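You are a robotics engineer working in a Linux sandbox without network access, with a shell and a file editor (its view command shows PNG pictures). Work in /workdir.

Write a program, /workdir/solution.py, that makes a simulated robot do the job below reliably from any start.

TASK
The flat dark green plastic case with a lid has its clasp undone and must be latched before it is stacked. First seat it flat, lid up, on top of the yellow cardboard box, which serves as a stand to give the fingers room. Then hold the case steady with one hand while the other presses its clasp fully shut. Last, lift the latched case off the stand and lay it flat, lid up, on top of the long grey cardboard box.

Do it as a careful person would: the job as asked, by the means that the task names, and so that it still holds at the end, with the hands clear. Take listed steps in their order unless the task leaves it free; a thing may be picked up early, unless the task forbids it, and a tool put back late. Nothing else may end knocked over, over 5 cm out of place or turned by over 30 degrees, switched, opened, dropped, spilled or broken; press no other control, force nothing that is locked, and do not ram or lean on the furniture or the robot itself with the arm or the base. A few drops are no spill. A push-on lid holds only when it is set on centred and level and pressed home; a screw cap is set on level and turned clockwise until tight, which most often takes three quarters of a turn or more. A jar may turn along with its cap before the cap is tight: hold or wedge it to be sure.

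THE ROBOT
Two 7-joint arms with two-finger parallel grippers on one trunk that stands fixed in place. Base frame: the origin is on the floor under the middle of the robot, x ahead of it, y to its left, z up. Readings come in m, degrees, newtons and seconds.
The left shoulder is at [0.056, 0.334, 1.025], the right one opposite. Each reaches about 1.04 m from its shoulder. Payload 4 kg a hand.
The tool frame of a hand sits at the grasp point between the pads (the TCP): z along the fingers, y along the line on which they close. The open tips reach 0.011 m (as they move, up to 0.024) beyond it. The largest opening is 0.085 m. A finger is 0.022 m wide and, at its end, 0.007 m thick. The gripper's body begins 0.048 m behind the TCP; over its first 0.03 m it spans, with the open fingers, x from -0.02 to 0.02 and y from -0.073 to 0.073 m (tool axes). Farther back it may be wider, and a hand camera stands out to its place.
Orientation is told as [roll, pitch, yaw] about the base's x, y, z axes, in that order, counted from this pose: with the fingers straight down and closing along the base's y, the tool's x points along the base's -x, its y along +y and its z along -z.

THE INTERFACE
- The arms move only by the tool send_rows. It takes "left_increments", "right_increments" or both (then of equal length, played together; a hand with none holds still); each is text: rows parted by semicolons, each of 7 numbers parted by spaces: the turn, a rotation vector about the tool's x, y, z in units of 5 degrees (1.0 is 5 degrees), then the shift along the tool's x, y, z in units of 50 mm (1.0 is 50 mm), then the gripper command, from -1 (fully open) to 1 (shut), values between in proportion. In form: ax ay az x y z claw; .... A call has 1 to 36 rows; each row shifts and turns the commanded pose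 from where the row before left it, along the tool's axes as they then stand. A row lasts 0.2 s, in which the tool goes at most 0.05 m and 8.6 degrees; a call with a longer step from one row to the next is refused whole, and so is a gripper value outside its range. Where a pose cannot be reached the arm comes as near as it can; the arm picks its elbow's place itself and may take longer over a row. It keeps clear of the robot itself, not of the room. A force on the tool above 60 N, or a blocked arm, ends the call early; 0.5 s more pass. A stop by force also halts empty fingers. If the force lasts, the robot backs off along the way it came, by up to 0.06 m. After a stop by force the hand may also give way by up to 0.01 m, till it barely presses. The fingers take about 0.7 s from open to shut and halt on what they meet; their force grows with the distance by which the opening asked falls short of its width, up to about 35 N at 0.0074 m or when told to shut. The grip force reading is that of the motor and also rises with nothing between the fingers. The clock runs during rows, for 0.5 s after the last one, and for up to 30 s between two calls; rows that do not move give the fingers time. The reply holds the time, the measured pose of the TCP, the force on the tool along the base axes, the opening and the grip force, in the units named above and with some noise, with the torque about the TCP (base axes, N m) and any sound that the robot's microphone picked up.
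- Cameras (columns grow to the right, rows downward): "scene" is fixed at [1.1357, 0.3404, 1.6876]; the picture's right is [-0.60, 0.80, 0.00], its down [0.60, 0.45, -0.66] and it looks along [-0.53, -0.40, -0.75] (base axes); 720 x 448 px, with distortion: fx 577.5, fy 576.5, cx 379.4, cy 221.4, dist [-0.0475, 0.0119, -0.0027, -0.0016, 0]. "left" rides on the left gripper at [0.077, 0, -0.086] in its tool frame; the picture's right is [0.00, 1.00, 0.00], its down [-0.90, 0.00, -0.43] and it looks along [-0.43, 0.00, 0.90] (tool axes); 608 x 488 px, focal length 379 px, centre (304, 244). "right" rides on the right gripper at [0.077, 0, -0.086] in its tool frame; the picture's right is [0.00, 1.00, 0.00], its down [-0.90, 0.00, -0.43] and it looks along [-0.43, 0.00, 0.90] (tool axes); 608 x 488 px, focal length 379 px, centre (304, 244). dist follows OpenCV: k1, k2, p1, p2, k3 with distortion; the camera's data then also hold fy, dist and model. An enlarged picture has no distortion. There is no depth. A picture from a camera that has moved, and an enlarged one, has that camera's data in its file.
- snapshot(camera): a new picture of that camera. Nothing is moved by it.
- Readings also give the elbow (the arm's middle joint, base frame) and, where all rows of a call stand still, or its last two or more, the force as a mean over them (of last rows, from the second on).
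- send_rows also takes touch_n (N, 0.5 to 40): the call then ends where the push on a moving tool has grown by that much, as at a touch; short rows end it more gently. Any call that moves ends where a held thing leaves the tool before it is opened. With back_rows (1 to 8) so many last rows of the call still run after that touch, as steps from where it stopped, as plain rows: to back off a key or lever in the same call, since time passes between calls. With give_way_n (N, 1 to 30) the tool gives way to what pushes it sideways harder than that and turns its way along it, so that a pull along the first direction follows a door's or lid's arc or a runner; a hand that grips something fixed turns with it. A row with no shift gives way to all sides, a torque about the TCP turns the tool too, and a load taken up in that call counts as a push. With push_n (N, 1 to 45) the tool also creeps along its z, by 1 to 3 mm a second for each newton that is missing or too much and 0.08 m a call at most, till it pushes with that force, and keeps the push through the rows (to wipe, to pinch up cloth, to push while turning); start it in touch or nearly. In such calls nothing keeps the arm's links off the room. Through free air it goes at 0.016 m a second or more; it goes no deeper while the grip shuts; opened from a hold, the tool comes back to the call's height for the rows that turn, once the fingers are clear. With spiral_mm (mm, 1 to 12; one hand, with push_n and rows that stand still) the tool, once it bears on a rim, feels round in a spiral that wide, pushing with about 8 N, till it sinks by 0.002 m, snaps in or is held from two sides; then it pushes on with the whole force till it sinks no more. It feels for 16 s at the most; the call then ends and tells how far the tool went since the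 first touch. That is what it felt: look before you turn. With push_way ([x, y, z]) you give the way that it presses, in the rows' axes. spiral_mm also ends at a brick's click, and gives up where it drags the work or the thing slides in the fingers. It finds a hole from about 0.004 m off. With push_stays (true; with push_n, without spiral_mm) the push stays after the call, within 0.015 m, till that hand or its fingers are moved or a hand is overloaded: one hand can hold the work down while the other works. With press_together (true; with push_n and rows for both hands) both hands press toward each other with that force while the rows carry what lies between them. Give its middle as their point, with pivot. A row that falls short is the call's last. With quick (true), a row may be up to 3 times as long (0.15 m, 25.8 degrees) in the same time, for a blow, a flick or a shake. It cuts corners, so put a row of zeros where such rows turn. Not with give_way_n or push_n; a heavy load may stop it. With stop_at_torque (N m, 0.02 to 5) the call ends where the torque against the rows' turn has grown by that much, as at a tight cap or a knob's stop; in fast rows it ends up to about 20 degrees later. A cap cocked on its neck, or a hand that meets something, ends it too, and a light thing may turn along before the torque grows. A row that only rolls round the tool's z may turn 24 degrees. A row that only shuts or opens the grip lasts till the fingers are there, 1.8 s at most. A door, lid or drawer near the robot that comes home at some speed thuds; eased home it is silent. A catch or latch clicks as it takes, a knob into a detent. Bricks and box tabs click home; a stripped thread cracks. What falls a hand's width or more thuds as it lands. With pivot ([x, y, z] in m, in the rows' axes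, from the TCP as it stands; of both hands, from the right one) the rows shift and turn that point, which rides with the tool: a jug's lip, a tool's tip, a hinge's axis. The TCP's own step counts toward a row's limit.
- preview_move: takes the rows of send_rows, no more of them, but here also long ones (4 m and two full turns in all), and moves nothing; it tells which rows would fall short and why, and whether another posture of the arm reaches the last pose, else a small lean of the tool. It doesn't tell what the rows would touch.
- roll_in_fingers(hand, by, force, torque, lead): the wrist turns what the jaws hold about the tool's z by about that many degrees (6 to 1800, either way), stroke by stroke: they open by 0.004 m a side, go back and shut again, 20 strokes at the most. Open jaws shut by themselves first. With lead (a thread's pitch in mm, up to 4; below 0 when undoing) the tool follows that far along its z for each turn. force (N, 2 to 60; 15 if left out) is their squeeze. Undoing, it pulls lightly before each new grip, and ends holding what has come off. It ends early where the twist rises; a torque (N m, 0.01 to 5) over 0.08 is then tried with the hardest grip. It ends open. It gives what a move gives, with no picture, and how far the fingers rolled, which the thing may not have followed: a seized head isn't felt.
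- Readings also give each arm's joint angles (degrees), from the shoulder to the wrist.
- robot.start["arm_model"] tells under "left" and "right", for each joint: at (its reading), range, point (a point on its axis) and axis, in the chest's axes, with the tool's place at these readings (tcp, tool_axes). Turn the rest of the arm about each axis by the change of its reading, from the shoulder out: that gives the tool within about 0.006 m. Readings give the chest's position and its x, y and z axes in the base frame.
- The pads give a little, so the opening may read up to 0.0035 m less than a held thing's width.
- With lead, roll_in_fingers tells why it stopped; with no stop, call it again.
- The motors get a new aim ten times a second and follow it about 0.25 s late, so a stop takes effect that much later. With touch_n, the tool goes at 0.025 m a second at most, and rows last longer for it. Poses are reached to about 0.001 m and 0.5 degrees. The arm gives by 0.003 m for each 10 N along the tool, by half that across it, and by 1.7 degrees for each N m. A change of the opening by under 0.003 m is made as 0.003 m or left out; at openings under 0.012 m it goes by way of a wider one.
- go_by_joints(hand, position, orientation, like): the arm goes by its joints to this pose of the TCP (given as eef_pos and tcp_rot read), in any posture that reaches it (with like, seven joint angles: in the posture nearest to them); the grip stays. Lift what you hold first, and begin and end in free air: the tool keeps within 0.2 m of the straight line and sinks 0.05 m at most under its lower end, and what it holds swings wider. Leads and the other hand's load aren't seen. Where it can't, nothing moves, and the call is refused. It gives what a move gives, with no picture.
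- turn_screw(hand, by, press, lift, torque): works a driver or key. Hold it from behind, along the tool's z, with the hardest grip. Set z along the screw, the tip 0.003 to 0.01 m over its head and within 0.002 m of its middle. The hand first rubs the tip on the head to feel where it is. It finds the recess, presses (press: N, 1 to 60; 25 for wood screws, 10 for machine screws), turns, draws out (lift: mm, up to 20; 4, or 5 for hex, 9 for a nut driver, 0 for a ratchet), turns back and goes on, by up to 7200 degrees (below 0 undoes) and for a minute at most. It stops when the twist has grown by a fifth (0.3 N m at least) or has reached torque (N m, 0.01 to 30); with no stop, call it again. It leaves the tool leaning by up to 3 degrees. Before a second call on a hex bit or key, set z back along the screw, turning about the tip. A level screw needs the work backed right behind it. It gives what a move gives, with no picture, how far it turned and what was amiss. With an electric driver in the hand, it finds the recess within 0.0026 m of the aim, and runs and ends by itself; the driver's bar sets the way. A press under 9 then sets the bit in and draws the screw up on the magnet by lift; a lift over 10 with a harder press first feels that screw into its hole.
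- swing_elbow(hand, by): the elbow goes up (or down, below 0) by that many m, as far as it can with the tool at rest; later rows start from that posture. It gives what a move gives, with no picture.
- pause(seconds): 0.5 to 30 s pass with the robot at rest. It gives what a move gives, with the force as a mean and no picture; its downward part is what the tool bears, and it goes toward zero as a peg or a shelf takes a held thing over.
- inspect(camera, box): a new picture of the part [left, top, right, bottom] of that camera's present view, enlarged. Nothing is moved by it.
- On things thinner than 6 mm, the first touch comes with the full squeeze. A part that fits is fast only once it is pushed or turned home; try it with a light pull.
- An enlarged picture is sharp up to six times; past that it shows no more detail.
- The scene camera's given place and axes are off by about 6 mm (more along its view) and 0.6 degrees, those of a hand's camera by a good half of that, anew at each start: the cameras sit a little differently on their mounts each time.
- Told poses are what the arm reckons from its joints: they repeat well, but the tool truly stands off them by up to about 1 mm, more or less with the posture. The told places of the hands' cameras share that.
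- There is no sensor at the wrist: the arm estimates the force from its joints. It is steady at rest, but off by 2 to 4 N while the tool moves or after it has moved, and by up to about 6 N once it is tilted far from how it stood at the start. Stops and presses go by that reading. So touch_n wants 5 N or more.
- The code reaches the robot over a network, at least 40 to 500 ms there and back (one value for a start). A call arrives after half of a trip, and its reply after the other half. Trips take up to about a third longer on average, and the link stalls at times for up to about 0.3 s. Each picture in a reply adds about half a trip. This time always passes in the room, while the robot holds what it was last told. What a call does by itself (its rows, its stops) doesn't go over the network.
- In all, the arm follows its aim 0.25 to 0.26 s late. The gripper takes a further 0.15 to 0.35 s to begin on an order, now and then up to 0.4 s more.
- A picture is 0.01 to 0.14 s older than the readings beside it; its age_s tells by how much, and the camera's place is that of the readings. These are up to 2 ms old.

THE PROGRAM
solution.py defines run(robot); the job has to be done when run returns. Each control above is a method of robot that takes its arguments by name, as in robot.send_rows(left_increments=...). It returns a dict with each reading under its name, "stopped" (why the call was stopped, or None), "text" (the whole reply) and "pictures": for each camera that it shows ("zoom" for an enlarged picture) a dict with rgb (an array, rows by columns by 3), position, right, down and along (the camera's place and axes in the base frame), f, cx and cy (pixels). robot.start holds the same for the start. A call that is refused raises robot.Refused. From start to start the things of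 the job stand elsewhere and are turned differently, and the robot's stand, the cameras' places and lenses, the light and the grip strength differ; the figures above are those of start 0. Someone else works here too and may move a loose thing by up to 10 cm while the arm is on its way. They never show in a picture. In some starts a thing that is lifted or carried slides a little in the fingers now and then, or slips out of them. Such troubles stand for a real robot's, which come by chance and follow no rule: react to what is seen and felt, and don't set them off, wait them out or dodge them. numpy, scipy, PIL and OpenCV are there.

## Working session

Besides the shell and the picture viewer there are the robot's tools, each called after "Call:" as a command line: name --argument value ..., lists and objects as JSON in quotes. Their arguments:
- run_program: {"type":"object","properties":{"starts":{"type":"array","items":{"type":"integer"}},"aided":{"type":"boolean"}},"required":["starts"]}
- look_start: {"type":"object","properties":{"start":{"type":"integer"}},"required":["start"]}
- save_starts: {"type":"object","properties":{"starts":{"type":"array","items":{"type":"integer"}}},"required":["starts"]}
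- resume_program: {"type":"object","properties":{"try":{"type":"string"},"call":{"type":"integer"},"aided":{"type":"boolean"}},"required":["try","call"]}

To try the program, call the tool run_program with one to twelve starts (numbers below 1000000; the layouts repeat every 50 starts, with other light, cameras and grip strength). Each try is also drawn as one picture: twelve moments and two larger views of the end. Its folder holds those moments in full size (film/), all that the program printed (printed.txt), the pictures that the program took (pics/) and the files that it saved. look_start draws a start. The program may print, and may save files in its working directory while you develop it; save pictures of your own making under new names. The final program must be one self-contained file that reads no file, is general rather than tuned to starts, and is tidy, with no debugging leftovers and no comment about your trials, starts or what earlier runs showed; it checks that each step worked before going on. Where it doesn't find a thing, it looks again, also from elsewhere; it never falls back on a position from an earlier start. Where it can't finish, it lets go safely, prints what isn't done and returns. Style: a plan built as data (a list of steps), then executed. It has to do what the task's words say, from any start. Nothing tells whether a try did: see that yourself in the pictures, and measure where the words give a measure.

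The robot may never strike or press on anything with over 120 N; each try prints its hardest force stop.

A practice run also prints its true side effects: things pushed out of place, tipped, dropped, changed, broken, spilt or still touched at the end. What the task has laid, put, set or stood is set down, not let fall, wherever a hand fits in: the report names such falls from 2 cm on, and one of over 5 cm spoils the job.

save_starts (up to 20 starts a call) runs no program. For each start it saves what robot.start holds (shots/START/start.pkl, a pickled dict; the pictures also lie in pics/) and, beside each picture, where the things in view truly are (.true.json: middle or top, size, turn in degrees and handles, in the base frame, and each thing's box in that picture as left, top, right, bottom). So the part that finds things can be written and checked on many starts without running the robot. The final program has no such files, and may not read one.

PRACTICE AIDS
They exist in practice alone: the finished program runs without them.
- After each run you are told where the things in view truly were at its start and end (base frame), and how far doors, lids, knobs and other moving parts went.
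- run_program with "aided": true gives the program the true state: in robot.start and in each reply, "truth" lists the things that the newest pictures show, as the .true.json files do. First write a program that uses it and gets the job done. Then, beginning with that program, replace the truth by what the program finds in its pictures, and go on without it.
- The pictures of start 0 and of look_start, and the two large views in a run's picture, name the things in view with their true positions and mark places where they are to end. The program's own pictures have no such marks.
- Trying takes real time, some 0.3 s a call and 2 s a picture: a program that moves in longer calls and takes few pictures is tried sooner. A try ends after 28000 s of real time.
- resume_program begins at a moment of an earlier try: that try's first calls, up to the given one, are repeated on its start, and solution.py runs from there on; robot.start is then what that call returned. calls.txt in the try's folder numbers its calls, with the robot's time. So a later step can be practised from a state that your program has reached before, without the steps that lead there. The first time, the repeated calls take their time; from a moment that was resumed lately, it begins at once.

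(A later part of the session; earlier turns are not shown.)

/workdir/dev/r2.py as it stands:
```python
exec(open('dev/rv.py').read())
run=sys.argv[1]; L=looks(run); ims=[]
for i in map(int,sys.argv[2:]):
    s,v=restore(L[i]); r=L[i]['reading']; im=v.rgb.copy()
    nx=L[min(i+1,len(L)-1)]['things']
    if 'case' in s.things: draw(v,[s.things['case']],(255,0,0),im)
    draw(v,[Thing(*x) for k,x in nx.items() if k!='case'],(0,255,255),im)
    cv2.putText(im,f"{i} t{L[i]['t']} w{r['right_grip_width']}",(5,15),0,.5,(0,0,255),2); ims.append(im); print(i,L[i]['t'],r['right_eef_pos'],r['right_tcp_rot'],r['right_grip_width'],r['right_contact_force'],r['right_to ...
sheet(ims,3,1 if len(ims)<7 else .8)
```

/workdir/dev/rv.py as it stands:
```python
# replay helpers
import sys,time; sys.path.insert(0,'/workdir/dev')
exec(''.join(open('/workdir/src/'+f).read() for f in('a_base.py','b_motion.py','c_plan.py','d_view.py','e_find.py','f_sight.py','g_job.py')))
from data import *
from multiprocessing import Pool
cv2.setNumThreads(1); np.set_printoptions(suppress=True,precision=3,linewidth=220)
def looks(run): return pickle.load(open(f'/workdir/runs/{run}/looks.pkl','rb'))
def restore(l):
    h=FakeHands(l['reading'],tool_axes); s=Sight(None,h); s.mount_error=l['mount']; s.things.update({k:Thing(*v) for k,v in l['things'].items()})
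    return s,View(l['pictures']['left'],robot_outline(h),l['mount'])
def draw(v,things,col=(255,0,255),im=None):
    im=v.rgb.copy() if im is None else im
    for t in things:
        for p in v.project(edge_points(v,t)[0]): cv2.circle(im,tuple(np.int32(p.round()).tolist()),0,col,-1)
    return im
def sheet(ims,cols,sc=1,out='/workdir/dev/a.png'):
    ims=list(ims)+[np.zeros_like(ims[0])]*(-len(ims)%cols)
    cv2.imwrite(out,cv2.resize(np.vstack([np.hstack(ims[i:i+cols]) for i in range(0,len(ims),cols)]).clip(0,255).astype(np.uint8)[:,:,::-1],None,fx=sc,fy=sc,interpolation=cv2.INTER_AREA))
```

Call:
run_program --starts '[112,118,122,123,125,126,127,128,129,100,101,102]'

```text
start 112: the program ran to its end; ended at 317 s after 136 calls; force stops 0; side effects: none; picture: runs/019_start112/film.png
truly, at the start (base frame, m): green parts case middle [0.669, 0.215, 0.93], turned -90.0 degrees; chipboard screw box middle [0.59, -0.08, 0.89], turned -73.0 degrees; green case clasp middle [0.605, 0.215, 0.949], turned to 70.0 degrees (shut 0.0, open 80.0); wire wool box middle [0.639, -0.415, 0.891], turned -89.0 degrees; green case lid middle [0.67, 0.215, 0.95], turned to -0.0 degrees (shut 0.0, open 170.0); coach bolt box middle [0.63, 0.235, 0.887], turned -90.0 degrees
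truly, at the end (base frame, m): green parts case middle [0.601, -0.113, 0.935], turned -125.0 degrees; chipboard screw box middle [0.59, -0.08, 0.89], turned -72.0 degrees; green case clasp middle [0.556, -0.081, 0.945], turned to -0.0 degrees (shut 0.0, open 80.0); wire wool box middle [0.639, -0.415, 0.891], turned -89.0 degrees; green case lid middle [0.602, -0.113, 0.955], turned to -0.0 degrees (shut 0.0, open 170.0); cross screwdriver middle [0.825, -0.33, 0.875], turned 98.0 degrees; hammer middle [0.848, -0.04, 0.876], turned -93.0 degrees; coach bolt box middle [0.63, 0.235, 0.887], turned -90.0 degrees; steel parts dish middle [0.95, -0.3, 0.881], turned -90.0 degrees
truly, parts that move: green case clasp turns from 0 (shut) to 80 (open) degrees: 70 at the start, -0 to 70 on the way, -0 at the end; green case lid turns from 0 (shut) to 170 (open) degrees: -0 at the start, -0 to -0 on the way, -0 at the end; bracket bolt turns from 0 (shut) to 200 (open) degrees: 0 at the start, 0 to 0 on the way, 0 at the end; left workbench drawer slides from 0 (shut) to 544 (open) mm: 0 at the start, 0 to 0 on the way, 0 at the end; ultrasonic bath power button slides from 0 (shut) to 2 (open) mm: -0 at the start, -0 to -0 on the way, -0 at the end; ultrasonic bath timer knob turns from 0 (shut) to 270 (open) degrees: 0 at the start, 0 to 0 on the way, 0 at the end; started nail slides from 0 (shut) to 24 (open) mm: 0 at the start, 0 to 0 on the way, 0 at the end; started screw turns from 0 (shut) to 1656 (open) degrees: 0 at the start, 0 to 0 on the way, 0 at the end
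Trying to lay the case on the grey box: the case did not come to rest on the grey box.
lost 216.7 29 case 0.985
Trying to lay the case on the grey box: the case did not come to rest on the grey box.
lost 243.4 32 case 0.985
258.6 right hand out of reach, approached as far as the arm can: row 2 (row 2: the arm would meet the other arm; short by 0.003 m and 0.
Trying to lay the case on the grey box: the case did not come to rest on the grey box.
lost 266.8 35 case 0.985
Trying to lay the case on the grey box: the case did not come to rest on the grey box.
lost 291.7 38 case 0.986
Not done: lay the case on the grey box.
mount n13 [-1.4  4.3 -2.4]; g[-32 -69  15] c0.9; rest0.6; g[ 36 -63  90] c0.0; g[ 36 -63  90] c0.0; press True 13N; tab0.0; g[ 36 -63  90] c0.2; rest0.4; rest0.4; rest0.4; rest0.4; rest0.6
42 views cpu 23 {}

start 118: the program ran to its end; ended at 186 s after 94 calls; force stops 0; side effects: none; picture: runs/019_start118/film.png
truly, at the start (base frame, m): green parts case middle [0.719, 0.215, 0.93], turned -90.0 degrees; chipboard screw box middle [0.711, -0.031, 0.89], turned -125.0 degrees; green case clasp middle [0.655, 0.215, 0.949], turned to 70.0 degrees (shut 0.0, open 80.0); wire wool box middle [0.725, -0.38, 0.891], turned -103.0 degrees; green case lid middle [0.72, 0.215, 0.95], turned to -0.0 degrees (shut 0.0, open 170.0); coach bolt box middle [0.68, 0.235, 0.887], turned -90.0 degrees; big nut middle [0.65, 0.53, 0.864], turned -50.0 degrees; long bolt middle [0.692, 0.581, 0.865], turned 20.0 degrees; wire brush middle [0.856, 0.32, 0.88], turned -88.0 degrees
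truly, at the end (base frame, m): green parts case middle [0.719, -0.375, 0.937], turned 130.0 degrees; chipboard screw box middle [0.711, -0.031, 0.89], turned -125.0 degrees; green case clasp middle [0.761, -0.34, 0.947], turned to -0.0 degrees (shut 0.0, open 80.0); wire wool box middle [0.725, -0.38, 0.891], turned -103.0 degrees; green case lid middle [0.718, -0.376, 0.957], turned to -0.0 degrees (shut 0.0, open 170.0); cross screwdriver middle [0.875, -0.33, 0.875], turned 98.0 degrees; hammer middle [0.898, -0.04, 0.876], turned -93.0 degrees; sanding block middle [0.915, -0.525, 0.875], turned -114.0 degrees
truly, parts that move: green case clasp turns from 0 (shut) to 80 (open) degrees: 70 at the start, -0 to 70 on the way, -0 at the end; green case lid turns from 0 (shut) to 170 (open) degrees: -0 at the start, -0 to -0 on the way, -0 at the end; bracket bolt turns from 0 (shut) to 200 (open) degrees: 0 at the start, 0 to 0 on the way, 0 at the end; started nail slides from 0 (shut) to 24 (open) mm: 0 at the start, 0 to 0 on the way, 0 at the end; left workbench drawer slides from 0 (shut) to 544 (open) mm: 0 at the start, 0 to 0 on the way, 0 at the end; started screw turns from 0 (shut) to 1656 (open) degrees: 0 at the start, 0 to 0 on the way, 0 at the end; ultrasonic bath power button slides from 0 (shut) to 2 (open) mm: -0 at the start, -0 to -0 on the way, -0 at the end; right workbench drawer slides from 0 (shut) to 544 (open) mm: 0 at the start, 0 to 0 on the way, 0 at the end
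Done: the latched case lies on the grey box.
mount n15 [3.2 1.6 0.6]; g[-32 -69  15] c0.8; rest0.5; g[ 32 -66 105] c0.1; g[ 32 -66 105] c0.1; press True 13N; tab0.0; g[ 28 -66 105] c0.0; rest0.0
31 views cpu 22 {}

start 122: the program ran to its end; ended at 198 s after 94 calls; force stops 0; side effects: none; picture: runs/019_start122/film.png
truly, at the start (base frame, m): green parts case middle [0.719, 0.215, 0.93], turned -90.0 degrees; chipboard screw box middle [0.658, -0.083, 0.89], turned 172.0 degrees; green case clasp middle [0.655, 0.215, 0.949], turned to 70.0 degrees (shut 0.0, open 80.0); wire wool box middle [0.676, -0.387, 0.891], turned -64.0 degrees; green case lid middle [0.72, 0.215, 0.95], turned to -0.0 degrees (shut 0.0, open 170.0); coach bolt box middle [0.68, 0.235, 0.887], turned -90.0 degrees
truly, at the end (base frame, m): green parts case middle [0.673, -0.388, 0.937], turned -170.0 degrees; chipboard screw box middle [0.658, -0.083, 0.89], turned 172.0 degrees; green case clasp middle [0.663, -0.334, 0.947], turned to -0.0 degrees (shut 0.0, open 80.0); wire wool box middle [0.676, -0.387, 0.891], turned -64.0 degrees; green case lid middle [0.673, -0.389, 0.957], turned to -0.0 degrees (shut 0.0, open 170.0); spent battery tub middle [0.76, -0.69, 0.895], turned -90.0 degrees; cross screwdriver middle [0.875, -0.33, 0.875], turned 98.0 degrees; sanding block middle [0.915, -0.525, 0.875], turned -114.0 degrees
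truly, parts that move: green case clasp turns from 0 (shut) to 80 (open) degrees: 70 at the start, -0 to 70 on the way, -0 at the end; green case lid turns from 0 (shut) to 170 (open) degrees: -0 at the start, -0 to -0 on the way, -0 at the end; bracket bolt turns from 0 (shut) to 200 (open) degrees: 0 at the start, 0 to 0 on the way, 0 at the end; started nail slides from 0 (shut) to 24 (open) mm: 0 at the start, 0 to 0 on the way, 0 at the end; left workbench drawer slides from 0 (shut) to 544 (open) mm: 0 at the start, 0 to 0 on the way, 0 at the end; started screw turns from 0 (shut) to 1656 (open) degrees: 0 at the start, 0 to 0 on the way, 0 at the end; right workbench drawer slides from 0 (shut) to 544 (open) mm: 0 at the start, 0 to 0 on the way, 0 at the end
11.6 left hand out of reach, approached as far as the arm can: row 15 (row 15: the arm would meet the other arm; short by 0.013 m and 0
Done: the latched case lies on the grey box.
mount n14 [ 2.5  1.  -3.4]; g[-32 -72  22] c0.9; rest0.6; g[ 36 -66 105] c0.1; g[ 36 -66 105] c0.1; press True 14N; tab0.0; g[ 36 -66 105] c0.1; rest0.0
31 views cpu 22 {}

start 123: the program ran to its end; ended at 181 s after 93 calls; force stops 0; side effects: none; picture: runs/019_start123/film.png
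truly, at the start (base frame, m): green parts case middle [0.769, 0.215, 0.93], turned -90.0 degrees; chipboard screw box middle [0.734, -0.121, 0.89], turned 17.0 degrees; green case clasp middle [0.705, 0.215, 0.949], turned to 70.0 degrees (shut 0.0, open 80.0); wire wool box middle [0.753, -0.276, 0.891], turned 177.0 degrees; coach bolt box middle [0.73, 0.235, 0.887], turned -90.0 degrees; green case lid middle [0.77, 0.215, 0.95], turned to -0.0 degrees (shut 0.0, open 170.0)
truly, at the end (base frame, m): green parts case middle [0.751, -0.283, 0.937], turned -85.0 degrees; chipboard screw box middle [0.734, -0.121, 0.89], turned 17.0 degrees; green case clasp middle [0.697, -0.287, 0.947], turned to -0.0 degrees (shut 0.0, open 80.0); wire wool box middle [0.753, -0.276, 0.891], turned 177.0 degrees; green case lid middle [0.753, -0.283, 0.957], turned to -0.0 degrees (shut 0.0, open 170.0); cross screwdriver middle [0.925, -0.33, 0.875], turned 98.0 degrees; spent battery tub middle [0.81, -0.69, 0.895], turned -90.0 degrees; sanding block middle [0.965, -0.525, 0.875], turned -114.0 degrees; right workbench drawer middle [0.879, -0.319, 0.735], slid to 0.0 (shut 0.0, open 0.544); hammer middle [0.948, -0.04, 0.876], turned -93.0 degrees; steel parts dish middle [1.05, -0.3, 0.881], turned -90.0 degrees
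truly, parts that move: green case clasp turns from 0 (shut) to 80 (open) degrees: 70 at the start, -0 to 70 on the way, -0 at the end; green case lid turns from 0 (shut) to 170 (open) degrees: -0 at the start, -0 to -0 on the way, -0 at the end; bracket bolt turns from 0 (shut) to 200 (open) degrees: 0 at the start, 0 to 0 on the way, 0 at the end; started nail slides from 0 (shut) to 24 (open) mm: 0 at the start, 0 to 0 on the way, 0 at the end; left workbench drawer slides from 0 (shut) to 544 (open) mm: 0 at the start, 0 to 0 on the way, 0 at the end; ultrasonic bath power button slides from 0 (shut) to 2 (open) mm: -0 at the start, -0 to -0 on the way, -0 at the end; ultrasonic bath timer knob turns from 0 (shut) to 270 (open) degrees: 0 at the start, 0 to 0 on the way, 0 at the end; started screw turns from 0 (shut) to 1656 (open) degrees: 0 at the start, 0 to 0 on the way, 0 at the end
Done: the latched case lies on the grey box.
mount n15 [ 1.6 -5.3  7.5]; g[-32 -72  22] c0.9; rest1.4; g[-20 -66 105] c0.9; g[-20 -66 105] c0.9; press True 9N; tab0.0; g[-36 -66  45] c0.2; rest0.0
31 views cpu 22 {}

start 125: the program ran to its end; ended at 162 s after 93 calls; force stops 0; side effects: none; picture: runs/019_start125/film.png
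truly, at the start (base frame, m): green parts case middle [0.719, 0.265, 0.93], turned -90.0 degrees; chipboard screw box middle [0.685, -0.035, 0.89], turned -91.0 degrees; green case clasp middle [0.655, 0.265, 0.949], turned to 70.0 degrees (shut 0.0, open 80.0); wire wool box middle [0.689, -0.405, 0.891], turned -62.0 degrees; green case lid middle [0.72, 0.265, 0.95], turned to -0.0 degrees (shut 0.0, open 170.0); coach bolt box middle [0.68, 0.285, 0.887], turned -90.0 degrees
truly, at the end (base frame, m): green parts case middle [0.682, -0.408, 0.937], turned -160.0 degrees; chipboard screw box middle [0.685, -0.035, 0.89], turned -90.0 degrees; green case clasp middle [0.663, -0.356, 0.947], turned to -0.0 degrees (shut 0.0, open 80.0); wire wool box middle [0.689, -0.405, 0.891], turned -62.0 degrees; green case lid middle [0.683, -0.409, 0.957], turned to -0.0 degrees (shut 0.0, open 170.0); spent battery tub middle [0.76, -0.64, 0.895], turned -90.0 degrees; sanding block middle [0.915, -0.475, 0.875], turned -114.0 degrees; cross screwdriver middle [0.875, -0.28, 0.875], turned 98.0 degrees
truly, parts that move: green case clasp turns from 0 (shut) to 80 (open) degrees: 70 at the start, -0 to 70 on the way, -0 at the end; green case lid turns from 0 (shut) to 170 (open) degrees: -0 at the start, -0 to -0 on the way, -0 at the end; bracket bolt turns from 0 (shut) to 200 (open) degrees: 0 at the start, 0 to 0 on the way, 0 at the end; started nail slides from 0 (shut) to 24 (open) mm: 0 at the start, 0 to 0 on the way, 0 at the end; left workbench drawer slides from 0 (shut) to 544 (open) mm: 0 at the start, 0 to 0 on the way, 0 at the end; started screw turns from 0 (shut) to 1656 (open) degrees: 0 at the start, 0 to 0 on the way, 0 at the end; ultrasonic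 bath power button slides from 0 (shut) to 2 (open) mm: -0 at the start, -0 to -0 on the way, -0 at the end; right workbench drawer slides from 0 (shut) to 544 (open) mm: 0 at the start, 0 to 0 on the way, 0 at the end
12.0 left hand out of reach, approached as far as the arm can: row 15 (row 15: the arm would meet the other arm; short by 0.023 m and 0
Done: the latched case lies on the grey box.
mount n14 [-0.2 -2.6 -2.8]; g[-32 -72  15] c0.9; rest0.5; g[ 36 -66  82] c0.2; g[ 36 -66  82] c0.2; press True 11N; tab0.0; g[ 36 -66  90] c0.4; rest0.0
31 views cpu 21 {}

start 126: the program ran to its end; ended at 193 s after 92 calls; force stops 0; side effects: none; picture: runs/019_start126/film.png
truly, at the start (base frame, m): green parts case middle [0.669, 0.165, 0.93], turned -90.0 degrees; chipboard screw box middle [0.646, -0.075, 0.89], turned 180.0 degrees; green case clasp middle [0.605, 0.165, 0.949], turned to 70.0 degrees (shut 0.0, open 80.0); wire wool box middle [0.663, -0.264, 0.891], turned -49.0 degrees; green case lid middle [0.67, 0.165, 0.95], turned to -0.0 degrees (shut 0.0, open 170.0); coach bolt box middle [0.63, 0.185, 0.887], turned -90.0 degrees
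truly, at the end (base frame, m): green parts case middle [0.659, -0.266, 0.937], turned -155.0 degrees; chipboard screw box middle [0.646, -0.075, 0.89], turned 180.0 degrees; green case clasp middle [0.636, -0.216, 0.947], turned to -0.0 degrees (shut 0.0, open 80.0); wire wool box middle [0.663, -0.264, 0.891], turned -49.0 degrees; green case lid middle [0.66, -0.267, 0.957], turned to -0.0 degrees (shut 0.0, open 170.0); cross screwdriver middle [0.825, -0.38, 0.875], turned 98.0 degrees; hammer middle [0.848, -0.09, 0.876], turned -93.0 degrees; sanding block middle [0.865, -0.575, 0.875], turned -114.0 degrees; spent battery tub middle [0.71, -0.74, 0.895], turned -90.0 degrees; coach bolt box middle [0.63, 0.185, 0.887], turned -90.0 degrees; steel parts dish middle [0.95, -0.35, 0.881], turned -90.0 degrees
truly, parts that move: green case clasp turns from 0 (shut) to 80 (open) degrees: 70 at the start, -0 to 70 on the way, -0 at the end; green case lid turns from 0 (shut) to 170 (open) degrees: -0 at the start, -0 to -0 on the way, -0 at the end; started screw turns from 0 (shut) to 1656 (open) degrees: 0 at the start, 0 to 0 on the way, 0 at the end; bracket bolt turns from 0 (shut) to 200 (open) degrees: 0 at the start, 0 to 0 on the way, 0 at the end; started nail slides from 0 (shut) to 24 (open) mm: 0 at the start, 0 to 0 on the way, 0 at the end; left workbench drawer slides from 0 (shut) to 544 (open) mm: 0 at the start, 0 to 0 on the way, 0 at the end; ultrasonic bath power button slides from 0 (shut) to 2 (open) mm: -0 at the start, -0 to -0 on the way, -0 at the end; right workbench drawer slides from 0 (shut) to 544 (open) mm: 0 at the start, 0 to 0 on the way, 0 at the end
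Done: the latched case lies on the grey box.
mount n14 [-0.3  2.5 -3.7]; g[-32 -72  15] c0.9; rest1.1; g[ 32 -66 105] c0.1; g[ 32 -66 105] c0.2; press True 9N; tab0.0; g[ 32 -66 105] c0.1; rest0.0
31 views cpu 20 {}

start 127: the program ran to its end; ended at 158 s after 94 calls; force stops 0; side effects: none; picture: runs/019_start127/film.png
truly, at the start (base frame, m): green parts case middle [0.719, 0.165, 0.93], turned -90.0 degrees; chipboard screw box middle [0.734, -0.185, 0.89], turned -174.0 degrees; green case clasp middle [0.655, 0.165, 0.949], turned to 70.0 degrees (shut 0.0, open 80.0); wire wool box middle [0.677, -0.493, 0.891], turned -10.0 degrees; coach bolt box middle [0.68, 0.185, 0.887], turned -90.0 degrees; green case lid middle [0.72, 0.165, 0.95], turned to -0.0 degrees (shut 0.0, open 170.0); big nut middle [0.65, 0.48, 0.864], turned -50.0 degrees
truly, at the end (base frame, m): green parts case middle [0.675, -0.5, 0.937], turned -145.0 degrees; chipboard screw box middle [0.734, -0.185, 0.89], turned -174.0 degrees; green case clasp middle [0.643, -0.455, 0.947], turned to -0.0 degrees (shut 0.0, open 80.0); wire wool box middle [0.677, -0.493, 0.891], turned -10.0 degrees; green case lid middle [0.676, -0.501, 0.957], turned to -0.0 degrees (shut 0.0, open 170.0); spent battery tub middle [0.76, -0.74, 0.895], turned -90.0 degrees; sanding block middle [0.915, -0.575, 0.875], turned -114.0 degrees; cross screwdriver middle [0.875, -0.38, 0.875], turned 98.0 degrees; paint brush middle [0.94, -0.75, 0.868], turned 13.0 degrees
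truly, parts that move: green case clasp turns from 0 (shut) to 80 (open) degrees: 70 at the start, -0 to 70 on the way, -0 at the end; green case lid turns from 0 (shut) to 170 (open) degrees: -0 at the start, -0 to -0 on the way, -0 at the end; bracket bolt turns from 0 (shut) to 200 (open) degrees: 0 at the start, 0 to 0 on the way, 0 at the end; started nail slides from 0 (shut) to 24 (open) mm: 0 at the start, 0 to 0 on the way, 0 at the end; left workbench drawer slides from 0 (shut) to 544 (open) mm: 0 at the start, 0 to 0 on the way, 0 at the end; started screw turns from 0 (shut) to 1656 (open) degrees: 0 at the start, 0 to 0 on the way, 0 at the end; ultrasonic bath power button slides from 0 (shut) to 2 (open) mm: -0 at the start, -0 to -0 on the way, -0 at the end; right workbench drawer slides from 0 (shut) to 544 (open) mm: 0 at the start, 0 to 0 on the way, 0 at the end
Done: the latched case lies on the grey box.
mount n14 [-2.2  1.3  2.9]; g[-32 -72  15] c0.9; rest0.5; g[ 36 -63  90] c0.0; g[ 36 -63  90] c0.0; press True 13N; tab0.0; g[ 36 -63  90] c0.2; rest0.0
31 views cpu 23 {}

start 128: the program ran to its end; ended at 158 s after 91 calls; force stops 0; side effects: none; picture: runs/019_start128/film.png
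truly, at the start (base frame, m): green parts case middle [0.769, 0.265, 0.93], turned -90.0 degrees; chipboard screw box middle [0.751, -0.015, 0.89], turned 127.0 degrees; green case clasp middle [0.705, 0.265, 0.949], turned to 70.0 degrees (shut 0.0, open 80.0); wire wool box middle [0.751, -0.325, 0.891], turned -46.0 degrees; coach bolt box middle [0.73, 0.285, 0.887], turned -90.0 degrees; green case lid middle [0.77, 0.265, 0.95], turned to -0.0 degrees (shut 0.0, open 170.0)
truly, at the end (base frame, m): green parts case middle [0.746, -0.325, 0.937], turned -167.0 degrees; chipboard screw box middle [0.751, -0.015, 0.89], turned 127.0 degrees; green case clasp middle [0.734, -0.272, 0.947], turned to -0.0 degrees (shut 0.0, open 80.0); wire wool box middle [0.751, -0.325, 0.891], turned -46.0 degrees; green case lid middle [0.746, -0.327, 0.957], turned to -0.0 degrees (shut 0.0, open 170.0); spent battery tub middle [0.81, -0.64, 0.895], turned -90.0 degrees; cross screwdriver middle [0.925, -0.28, 0.875], turned 98.0 degrees; sanding block middle [0.965, -0.475, 0.875], turned -114.0 degrees; hammer middle [0.948, 0.01, 0.876], turned -93.0 degrees
truly, parts that move: green case clasp turns from 0 (shut) to 80 (open) degrees: 70 at the start, -0 to 70 on the way, -0 at the end; green case lid turns from 0 (shut) to 170 (open) degrees: -0 at the start, -0 to -0 on the way, -0 at the end; bracket bolt turns from 0 (shut) to 200 (open) degrees: 0 at the start, 0 to 0 on the way, 0 at the end; started nail slides from 0 (shut) to 24 (open) mm: 0 at the start, 0 to 0 on the way, 0 at the end; left workbench drawer slides from 0 (shut) to 544 (open) mm: 0 at the start, 0 to 0 on the way, 0 at the end; started screw turns from 0 (shut) to 1656 (open) degrees: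 0 at the start, 0 to 0 on the way, 0 at the end; ultrasonic bath power button slides from 0 (shut) to 2 (open) mm: -0 at the start, -0 to -0 on the way, -0 at the end; right workbench drawer slides from 0 (shut) to 544 (open) mm: 0 at the start, 0 to 0 on the way, 0 at the end
seen moved 39.5 5 case [0.774 0.259] -10 -> [0.769 0.265] 0
Done: the latched case lies on the grey box.
mount n10 [ 1.  -4.5  6.6]; g[-32 -72  15] c0.9; rest0.3; g[ 36 -63  90] c0.0; g[ 36 -63  90] c0.0; press True 9N; tab0.0; g[ 32 -66 112] c0.1; rest0.0
31 views cpu 21 {}

start 129: the program ran to its end; ended at 181 s after 96 calls; force stops 0; side effects: none; picture: runs/019_start129/film.png
truly, at the start (base frame, m): green parts case middle [0.719, 0.215, 0.93], turned -90.0 degrees; chipboard screw box middle [0.731, -0.014, 0.89], turned 178.0 degrees; green case clasp middle [0.655, 0.215, 0.949], turned to 70.0 degrees (shut 0.0, open 80.0); wire wool box middle [0.661, -0.281, 0.891], turned -110.0 degrees; green case lid middle [0.72, 0.215, 0.95], turned to -0.0 degrees (shut 0.0, open 170.0); coach bolt box middle [0.68, 0.235, 0.887], turned -90.0 degrees
truly, at the end (base frame, m): green parts case middle [0.656, -0.28, 0.937], turned 129.0 degrees; chipboard screw box middle [0.731, -0.014, 0.89], turned 178.0 degrees; green case clasp middle [0.699, -0.245, 0.947], turned to -0.0 degrees (shut 0.0, open 80.0); wire wool box middle [0.661, -0.281, 0.891], turned -110.0 degrees; green case lid middle [0.655, -0.281, 0.957], turned to -0.0 degrees (shut 0.0, open 170.0); hammer middle [0.898, -0.04, 0.876], turned -93.0 degrees; cross screwdriver middle [0.875, -0.33, 0.875], turned 98.0 degrees
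truly, parts that move: green case clasp turns from 0 (shut) to 80 (open) degrees: 70 at the start, -0 to 70 on the way, -0 at the end; green case lid turns from 0 (shut) to 170 (open) degrees: -0 at the start, -0 to -0 on the way, -0 at the end; bracket bolt turns from 0 (shut) to 200 (open) degrees: 0 at the start, 0 to 0 on the way, 0 at the end; started nail slides from 0 (shut) to 24 (open) mm: 0 at the start, 0 to 0 on the way, 0 at the end; left workbench drawer slides from 0 (shut) to 544 (open) mm: 0 at the start, 0 to 0 on the way, 0 at the end; started screw turns from 0 (shut) to 1656 (open) degrees: 0 at the start, 0 to 0 on the way, 0 at the end; ultrasonic bath power button slides from 0 (shut) to 2 (open) mm: -0 at the start, -0 to -0 on the way, -0 at the end; right workbench drawer slides from 0 (shut) to 544 (open) mm: 0 at the start, 0 to 0 on the way, 0 at the end
10.9 left hand out of reach, approached as far as the arm can: row 14 (row 14: the arm would meet the other arm; short by 0.01 m and 0.
Done: the latched case lies on the grey box.
mount n14 [ 0.4  4.  -8. ]; g[-32 -69  15] c0.9; rest1.3; rest1.3; g[ 32 -66 105] c0.1; g[ 32 -66 105] c0.1; press True 13N; tab0.0; g[ 32 -66 105] c0.1; rest0.0
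32 views cpu 25 {}

start 100: the program ran to its end; ended at 157 s after 96 calls; force stops 0; side effects: none; picture: runs/019_start100/film.png
truly, at the start (base frame, m): green parts case middle [0.769, 0.215, 0.93], turned -90.0 degrees; chipboard screw box middle [0.794, -0.027, 0.89], turned 16.0 degrees; green case clasp middle [0.705, 0.215, 0.949], turned to 70.0 degrees (shut 0.0, open 80.0); wire wool box middle [0.821, -0.394, 0.891], turned -98.0 degrees; coach bolt box middle [0.73, 0.235, 0.887], turned -90.0 degrees; green case lid middle [0.77, 0.215, 0.95], turned to -0.0 degrees (shut 0.0, open 170.0)
truly, at the end (base frame, m): green parts case middle [0.819, -0.398, 0.937], turned 141.0 degrees; chipboard screw box middle [0.794, -0.027, 0.89], turned 16.0 degrees; green case clasp middle [0.853, -0.356, 0.947], turned to -0.0 degrees (shut 0.0, open 80.0); wire wool box middle [0.822, -0.394, 0.891], turned -98.0 degrees; green case lid middle [0.818, -0.399, 0.957], turned to -0.0 degrees (shut 0.0, open 170.0); cross screwdriver middle [0.925, -0.33, 0.875], turned 98.0 degrees; hammer middle [0.948, -0.04, 0.876], turned -93.0 degrees; sanding block middle [0.965, -0.525, 0.875], turned -114.0 degrees; spent battery tub middle [0.81, -0.69, 0.895], turned -90.0 degrees; steel parts dish middle [1.05, -0.3, 0.881], turned -90.0 degrees
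truly, parts that move: green case clasp turns from 0 (shut) to 80 (open) degrees: 70 at the start, -0 to 70 on the way, -0 at the end; green case lid turns from 0 (shut) to 170 (open) degrees: -0 at the start, -0 to -0 on the way, -0 at the end; bracket bolt turns from 0 (shut) to 200 (open) degrees: 0 at the start, 0 to 0 on the way, 0 at the end; started nail slides from 0 (shut) to 24 (open) mm: 0 at the start, 0 to 0 on the way, 0 at the end; left workbench drawer slides from 0 (shut) to 544 (open) mm: 0 at the start, 0 to 0 on the way, 0 at the end; ultrasonic bath power button slides from 0 (shut) to 2 (open) mm: -0 at the start, -0 to -0 on the way, -0 at the end; started screw turns from 0 (shut) to 1656 (open) degrees: 0 at the start, 0 to 0 on the way, 0 at the end; right workbench drawer slides from 0 (shut) to 544 (open) mm: 0 at the start, 0 to 0 on the way, 0 at the end
Done: the latched case lies on the grey box.
mount n15 [ 2.4  0.5 -2. ]; g[-32 -72  15] c0.9; rest0.5; g[ 36 -63  90] c0.0; g[ 36 -63  90] c0.0; press True 13N; tab0.0; g[ 36 -66  98] c0.2; rest0.0; rest0.0
32 views cpu 21 {}

start 101: the program ran to its end; ended at 164 s after 94 calls; force stops 0; side effects: none; picture: runs/019_start101/film.png
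truly, at the start (base frame, m): green parts case middle [0.769, 0.215, 0.93], turned -90.0 degrees; chipboard screw box middle [0.784, -0.122, 0.89], turned 89.0 degrees; green case clasp middle [0.705, 0.215, 0.949], turned to 70.0 degrees (shut 0.0, open 80.0); wire wool box middle [0.682, -0.495, 0.891], turned -80.0 degrees; coach bolt box middle [0.73, 0.235, 0.887], turned -90.0 degrees; green case lid middle [0.77, 0.215, 0.95], turned to -0.0 degrees (shut 0.0, open 170.0); big nut middle [0.7, 0.53, 0.864], turned -50.0 degrees
truly, at the end (base frame, m): green parts case middle [0.677, -0.496, 0.937], turned -153.0 degrees; chipboard screw box middle [0.784, -0.122, 0.89], turned 89.0 degrees; green case clasp middle [0.652, -0.447, 0.947], turned to -0.0 degrees (shut 0.0, open 80.0); wire wool box middle [0.682, -0.495, 0.891], turned -80.0 degrees; green case lid middle [0.678, -0.497, 0.957], turned to -0.0 degrees (shut 0.0, open 170.0); spent battery tub middle [0.81, -0.69, 0.895], turned -90.0 degrees
truly, parts that move: green case clasp turns from 0 (shut) to 80 (open) degrees: 70 at the start, -0 to 70 on the way, -0 at the end; green case lid turns from 0 (shut) to 170 (open) degrees: -0 at the start, -0 to -0 on the way, -0 at the end; bracket bolt turns from 0 (shut) to 200 (open) degrees: 0 at the start, 0 to 0 on the way, 0 at the end; left workbench drawer slides from 0 (shut) to 544 (open) mm: 0 at the start, 0 to 0 on the way, 0 at the end; started screw turns from 0 (shut) to 1656 (open) degrees: 0 at the start, 0 to 0 on the way, 0 at the end; started nail slides from 0 (shut) to 24 (open) mm: 0 at the start, 0 to 0 on the way, 0 at the end; right workbench drawer slides from 0 (shut) to 544 (open) mm: 0 at the start, 0 to 0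 on the way, 0 at the end; parts scale tare button slides from 0 (shut) to 2 (open) mm: -0 at the start, -0 to -0 on the way, -0 at the end
Done: the latched case lies on the grey box.
mount n14 [ 2.9  1.5 -2. ]; g[-32 -72  22] c0.9; rest0.5; g[ 32 -66  75] c0.1; g[ 32 -66  75] c0.1; press True 13N; tab0.0; g[-36 -66  82] c0.3; rest0.0
31 views cpu 23 {}

start 102: the program ran to its end; ended at 162 s after 94 calls; force stops 0; side effects: none; picture: runs/019_start102/film.png
truly, at the start (base frame, m): green parts case middle [0.719, 0.165, 0.93], turned -90.0 degrees; chipboard screw box middle [0.696, -0.075, 0.89], turned -129.0 degrees; green case clasp middle [0.655, 0.165, 0.949], turned to 70.0 degrees (shut 0.0, open 80.0); wire wool box middle [0.709, -0.409, 0.891], turned -115.0 degrees; coach bolt box middle [0.68, 0.185, 0.887], turned -90.0 degrees; green case lid middle [0.72, 0.165, 0.95], turned to -0.0 degrees (shut 0.0, open 170.0); big nut middle [0.65, 0.48, 0.864], turned -50.0 degrees
truly, at the end (base frame, m): green parts case middle [0.712, -0.403, 0.937], turned 130.0 degrees; chipboard screw box middle [0.696, -0.075, 0.89], turned -129.0 degrees; green case clasp middle [0.755, -0.368, 0.947], turned to -0.0 degrees (shut 0.0, open 80.0); wire wool box middle [0.709, -0.409, 0.891], turned -115.0 degrees; green case lid middle [0.711, -0.404, 0.957], turned to -0.0 degrees (shut 0.0, open 170.0); cross screwdriver middle [0.875, -0.38, 0.875], turned 98.0 degrees; hammer middle [0.898, -0.09, 0.876], turned -93.0 degrees
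truly, parts that move: green case clasp turns from 0 (shut) to 80 (open) degrees: 70 at the start, -0 to 70 on the way, -0 at the end; green case lid turns from 0 (shut) to 170 (open) degrees: -0 at the start, -0 to -0 on the way, -0 at the end; bracket bolt turns from 0 (shut) to 200 (open) degrees: 0 at the start, 0 to 0 on the way, 0 at the end; started nail slides from 0 (shut) to 24 (open) mm: 0 at the start, 0 to 0 on the way, 0 at the end; left workbench drawer slides from 0 (shut) to 544 (open) mm: 0 at the start, 0 to 0 on the way, 0 at the end; started screw turns from 0 (shut) to 1656 (open) degrees: 0 at the start, 0 to 0 on the way, 0 at the end; ultrasonic bath power button slides from 0 (shut) to 2 (open) mm: -0 at the start, -0 to -0 on the way, -0 at the end; right workbench drawer slides from 0 (shut) to 544 (open) mm: 0 at the start, 0 to 0 on the way, 0 at the end
seen moved 40.5 5 tub [ 0.762 -0.795] -82 -> [ 0.768 -0.747] -84
Done: the latched case lies on the grey box.
mount n14 [-1.3 -0.3  1. ]; g[-32 -69  15] c0.9; rest0.5; g[ 36 -66  98] c0.2; g[ 36 -66  98] c0.2; press True 13N; tab0.0; g[ 32 -69 105] c0.2; rest0.0
31 views cpu 23 {}
```

```bash
cd /workdir && sed -n '/view 22/,$p' runs/019_start112/log.txt | head -120; python dev/r2.py 019_start112 25 26 27 28 29 30
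```

```text
view 22 164.8
   case seen (array([ 0.5939, -0.117 ]), np.float64(-34.4), 0.92)  0.1s
   yellow seen (array([ 0.5908, -0.0801]), np.float64(-72.7), 0.86)  0.0s
   grey seen (array([ 0.6404, -0.4164]), np.float64(-88.8), 0.86)  0.0s
   tub seen (array([ 0.7157, -0.6937]), np.float64(-89.2), 0.86)  0.0s
   brown hidden (array([0.6307, 0.2348]), np.float64(-89.6), 0.86)  0.0s
choose_grip g[ 36 -63  90] c0.2
view 23 167.5
   case seen (array([ 0.5939, -0.1173]), np.float64(-34.4), 0.92)  0.2s
   yellow seen (array([ 0.5905, -0.0801]), np.float64(-72.7), 0.86)  0.1s
   grey seen (array([ 0.6404, -0.4158]), np.float64(-88.4), 0.86)  0.1s
   tub seen (array([ 0.7157, -0.6937]), np.float64(-88.8), 0.86)  0.0s
   brown hidden (array([0.6307, 0.2348]), np.float64(-89.6), 0.86)  0.0s
view 24 170.8
   case seen (array([ 0.5939, -0.1173]), np.float64(-34.4), 0.92)  0.1s
   yellow seen (array([ 0.591 , -0.0801]), np.float64(-72.3), 0.86)  0.0s
   grey seen (array([ 0.6404, -0.4161]), np.float64(-88.4), 0.86)  0.0s
   tub seen (array([ 0.7154, -0.6934]), np.float64(-89.2), 0.86)  0.0s
   brown hidden (array([0.6307, 0.2348]), np.float64(-89.6), 0.86)  0.0s
view 25 179.7
   case seen (array([ 0.5941, -0.1169]), np.float64(-34.3), np.float64(0.92))  0.1s
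view 26 183.1
   case seen (array([ 0.5939, -0.1163]), np.float64(-34.4), np.float64(0.984))  0.1s
   yellow seen (array([ 0.591 , -0.0801]), np.float64(-72.3), 0.86)  0.0s
   grey seen (array([ 0.6404, -0.4161]), np.float64(-88.4), 0.86)  0.0s
   tub seen (array([ 0.7157, -0.6934]), np.float64(-89.2), 0.86)  0.0s
   brown hidden (array([0.6307, 0.2348]), np.float64(-89.6), 0.86)  0.0s
view 27 187.6
   grey seen (array([ 0.6401, -0.4153]), np.float64(-88.6), 0.86)  0.2s
   yellow hidden (array([ 0.591 , -0.0801]), np.float64(-72.3), 0.86)  0.0s
   grey seen (array([ 0.6401, -0.4153]), np.float64(-88.6), 0.86)  0.0s
   tub seen (array([ 0.7143, -0.692 ]), np.float64(-89.2), 0.86)  0.0s
   brown hidden (array([0.6307, 0.2348]), np.float64(-89.6), 0.86)  0.0s
choose_rest rest0.4
view 28 193.8
   case seen (array([ 0.6326, -0.4135]), np.float64(-135.7), np.float64(0.986))  0.1s
   yellow hidden (array([ 0.591 , -0.0801]), np.float64(-72.3), 0.86)  0.0s
   grey seen (array([ 0.6401, -0.4153]), np.float64(-88.6), 0.86)  0.0s
   tub seen (array([ 0.7143, -0.6926]), np.float64(-89.0), 0.86)  0.0s
   brown hidden (array([0.6307, 0.2348]), np.float64(-89.6), 0.86)  0.0s
view 29 216.7
   case lost (array([ 0.6327, -0.4129]), np.float64(-135.6), np.float64(0.985))  0.2s
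   yellow seen (array([ 0.5907, -0.0801]), np.float64(-72.9), 0.86)  0.0s
   grey seen (array([ 0.6401, -0.4164]), np.float64(-88.6), 0.86)  0.0s
   tub seen (array([ 0.7143, -0.6926]), np.float64(-89.0), 0.86)  0.0s
   brown seen (array([0.6304, 0.2348]), np.float64(-90.2), 0.86)  0.0s
view 30 222.8
   grey seen (array([ 0.6401, -0.4164]), np.float64(-88.6), 0.86)  0.2s
   yellow hidden (array([ 0.5907, -0.0801]), np.float64(-72.9), 0.86)  0.0s
   grey seen (array([ 0.6401, -0.4164]), np.float64(-88.6), 0.86)  0.0s
   tub seen (array([ 0.7143, -0.6921]), np.float64(-89.0), 0.86)  0.0s
   brown hidden (array([0.6304, 0.2348]), np.float64(-90.2), 0.86)  0.0s
choose_rest rest0.4
view 31 225.1
   case seen (array([ 0.6325, -0.4173]), np.float64(-135.2), np.float64(0.985))  0.1s
   yellow hidden (array([ 0.5907, -0.0801]), np.float64(-72.9), 0.86)  0.0s
   grey seen (array([ 0.6401, -0.4164]), np.float64(-88.6), 0.86)  0.0s
   tub seen (array([ 0.7143, -0.6921]), np.float64(-89.0), 0.86)  0.0s
   brown hidden (array([0.6304, 0.2348]), np.float64(-90.2), 0.86)  0.0s
view 32 243.4
   case lost (array([ 0.6321, -0.4172]), np.float64(-135.2), np.float64(0.985))  0.1s
   yellow seen (array([ 0.5904, -0.0801]), np.float64(-72.9), 0.86)  0.0s
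   grey seen (array([ 0.6398, -0.4153]), np.float64(-88.6), 0.86)  0.0s
   tub seen (array([ 0.7143, -0.6921]), np.float64(-89.0), 0.86)  0.0s
   brown seen (array([0.6304, 0.2351]), np.float64(-90.0), 0.86)  0.0s
view 33 248.8
   grey seen (array([ 0.6398, -0.4153]), np.float64(-88.6), 0.86)  0.2s
   yellow hidden (array([ 0.5904, -0.0801]), np.float64(-72.9), 0.86)  0.0s
   grey seen (array([ 0.6398, -0.4153]), np.float64(-88.6), 0.86)  0.0s
   tub seen (array([ 0.7146, -0.6926]), np.float64(-89.2), 0.86)  0.0s
   brown hidden (array([0.6304, 0.2351]), np.float64(-90.0), 0.86)  0.0s
choose_rest rest0.4
view 34 251.0
   case seen (array([ 0.6312, -0.4155]), np.float64(-135.3), np.float64(0.985))  0.1s
   yellow hidden (array([ 0.5904, -0.0801]), np.float64(-72.9), 0.86)  0.0s
   grey seen (array([ 0.6398, -0.4153]), np.float64(-88.6), 0.86)  0.0s
   tub seen (array([ 0.7146, -0.6926]), np.float64(-89.2), 0.86)  0.0s
   brown hidden (array([0.6304, 0.2351]), np.float64(-90.0), 0.86)  0.0s
view 35 266.8
   case lost (array([ 0.6309, -0.4151]), np.float64(-135.3), np.float64(0.985))  0.1s
   yellow seen (array([ 0.5904, -0.0795]), np.float64(-72.9), 0.86)  0.0s
   grey seen (array([ 0.6398, -0.4153]), np.float64(-88.6), 0.86)  0.0s
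   tub seen (array([ 0.7146, -0.6926]), np.float64(-89.2), 0.86)  0.0s
   brown seen (array([0.6304, 0.2351]), np.float64(-90.0), 0.86)  0.0s
view 36 272.1
   grey seen (array([ 0.6398, -0.4153]), np.float64(-88.6), 0.86)  0.2s
   yellow hidden (array([ 0.5904, -0.0795]), np.float64(-72.9), 0.86)  0.0s
   grey seen (array([ 0.6398, -0.4153]), np.float64(-88.6), 0.86)  0.0s
   tub seen (array([ 0.7143, -0.6932]), np.float64(-88.6), 0.86)  0.0s
   brown hidden (array([0.6304, 0.2351]), np.float64(-90.0), 0.86)  0.0s
choose_rest rest0.4
view 37 274.4
   case seen (array([ 0.6314, -0.4161]), np.float64(-135.9), np.float64(0.985))  0.1s
   yellow hidden (array([ 0.5904, -0.0795]), np.float64(-72.9), 0.86)  0.0s
   grey seen (array([ 0.6398, -0.4153]), np.float64(-88.6), 0.86)  0.0s
   tub seen (array([ 0.7146, -0.6932]), np.float64(-88.8), 0.86)  0.0s
   brown hidden (array([0.6304, 0.2351]), np.float64(-90.0), 0.86)  0.0s
view 38 291.7
   case lost (array([ 0.6309, -0.417 ]), np.float64(-135.9), np.float64(0.986))  0.1s
   yellow seen (array([ 0.591 , -0.0798]), np.float64(-72.7), 0.86)  0.0s
   grey seen (array([ 0.6406, -0.4158]), np.float64(-88.6), 0.86)  0.0s
   tub seen (array([ 0.7146, -0.6932]), np.float64(-88.8), 0.86)  0.0s
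   brown seen (array([0.6307, 0.2351]), np.float64(-90.0), 0.86)  0.0s
view 39 295.4
   yellow seen (array([ 0.591 , -0.0798]), np.float64(-72.7), 0.86)  0.1s
   yellow seen (array([ 0.591 , -0.0798]), np.float64(-72.7), 0.86)  0.0s
   grey seen (array([ 0.6406, -0.4158]), np.float64(-88.6), 0.86)  0.0s
   tub seen (array([ 0.7146, -0.6932]), np.float64(-88.8), 0.86)  0.0s
   brown hidden (array([0.6307, 0.2351]), np.float64(-90.0), 0.86)  0.0s
choose_rest rest0.6
view 40 302.2
   case seen (array([ 0.6015, -0.1122]), np.float64(-34.2), np.float64(0.986))  0.1s
   yellow seen (array([ 0.591 , -0.0798]), np.float64(-72.3), 0.86)  0.0s
   grey seen (array([ 0.6406, -0.4158]), np.float64(-88.6), 0.86)  0.0s
   tub seen (array([ 0.716 , -0.6932]), np.float64(-90.0), 0.86)  0.0s
   brown hidden (array([0.6307, 0.2351]), np.float64(-90.0), 0.86)  0.0s
view 41 309.7
   case seen (array([ 0.6029, -0.1136]), np.float64(-34.8), np.float64(0.92))  0.1s
   yellow seen (array([ 0.5907, -0.0801]), np.float64(-72.7), 0.86)  0.0s25 179.7 [0.5883, -0.19, 0.9402] [89.5, 0.4, -34.3] 0.0399 [2.3, 1.2, 3.5] [-0.38, 0.15, 0.18]
26 183.1 [0.5883, -0.1891, 1.0043] [89.5, 0.4, -34.4] 0.0399 [2.1, 0.9, 0.2] [-0.46, -0.03, -0.02]
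27 187.6 [0.5884, -0.1892, 1.0044] [89.5, 0.4, -34.4] 0.0399 [2.1, 2.3, 2.0] [-0.66, 0.12, -0.1]
28 193.8 [0.5617, -0.3967, 1.0061] [89.5, -0.5, -135.3] 0.0399 [-1.6, 0.0, 1.2] [0.49, 0.41, 0.0]
29 216.7 [0.5617, -0.3963, 1.005] [89.6, -0.4, -135.2] 0.0399 [-1.5, -0.8, -0.1] [0.29, 0.39, -0.01]
30 222.8 [0.5615, -0.3965, 1.0049] [89.6, -0.5, -135.2] 0.0399 [-1.1, -0.3, 0.5] [0.42, 0.42, -0.03]
```

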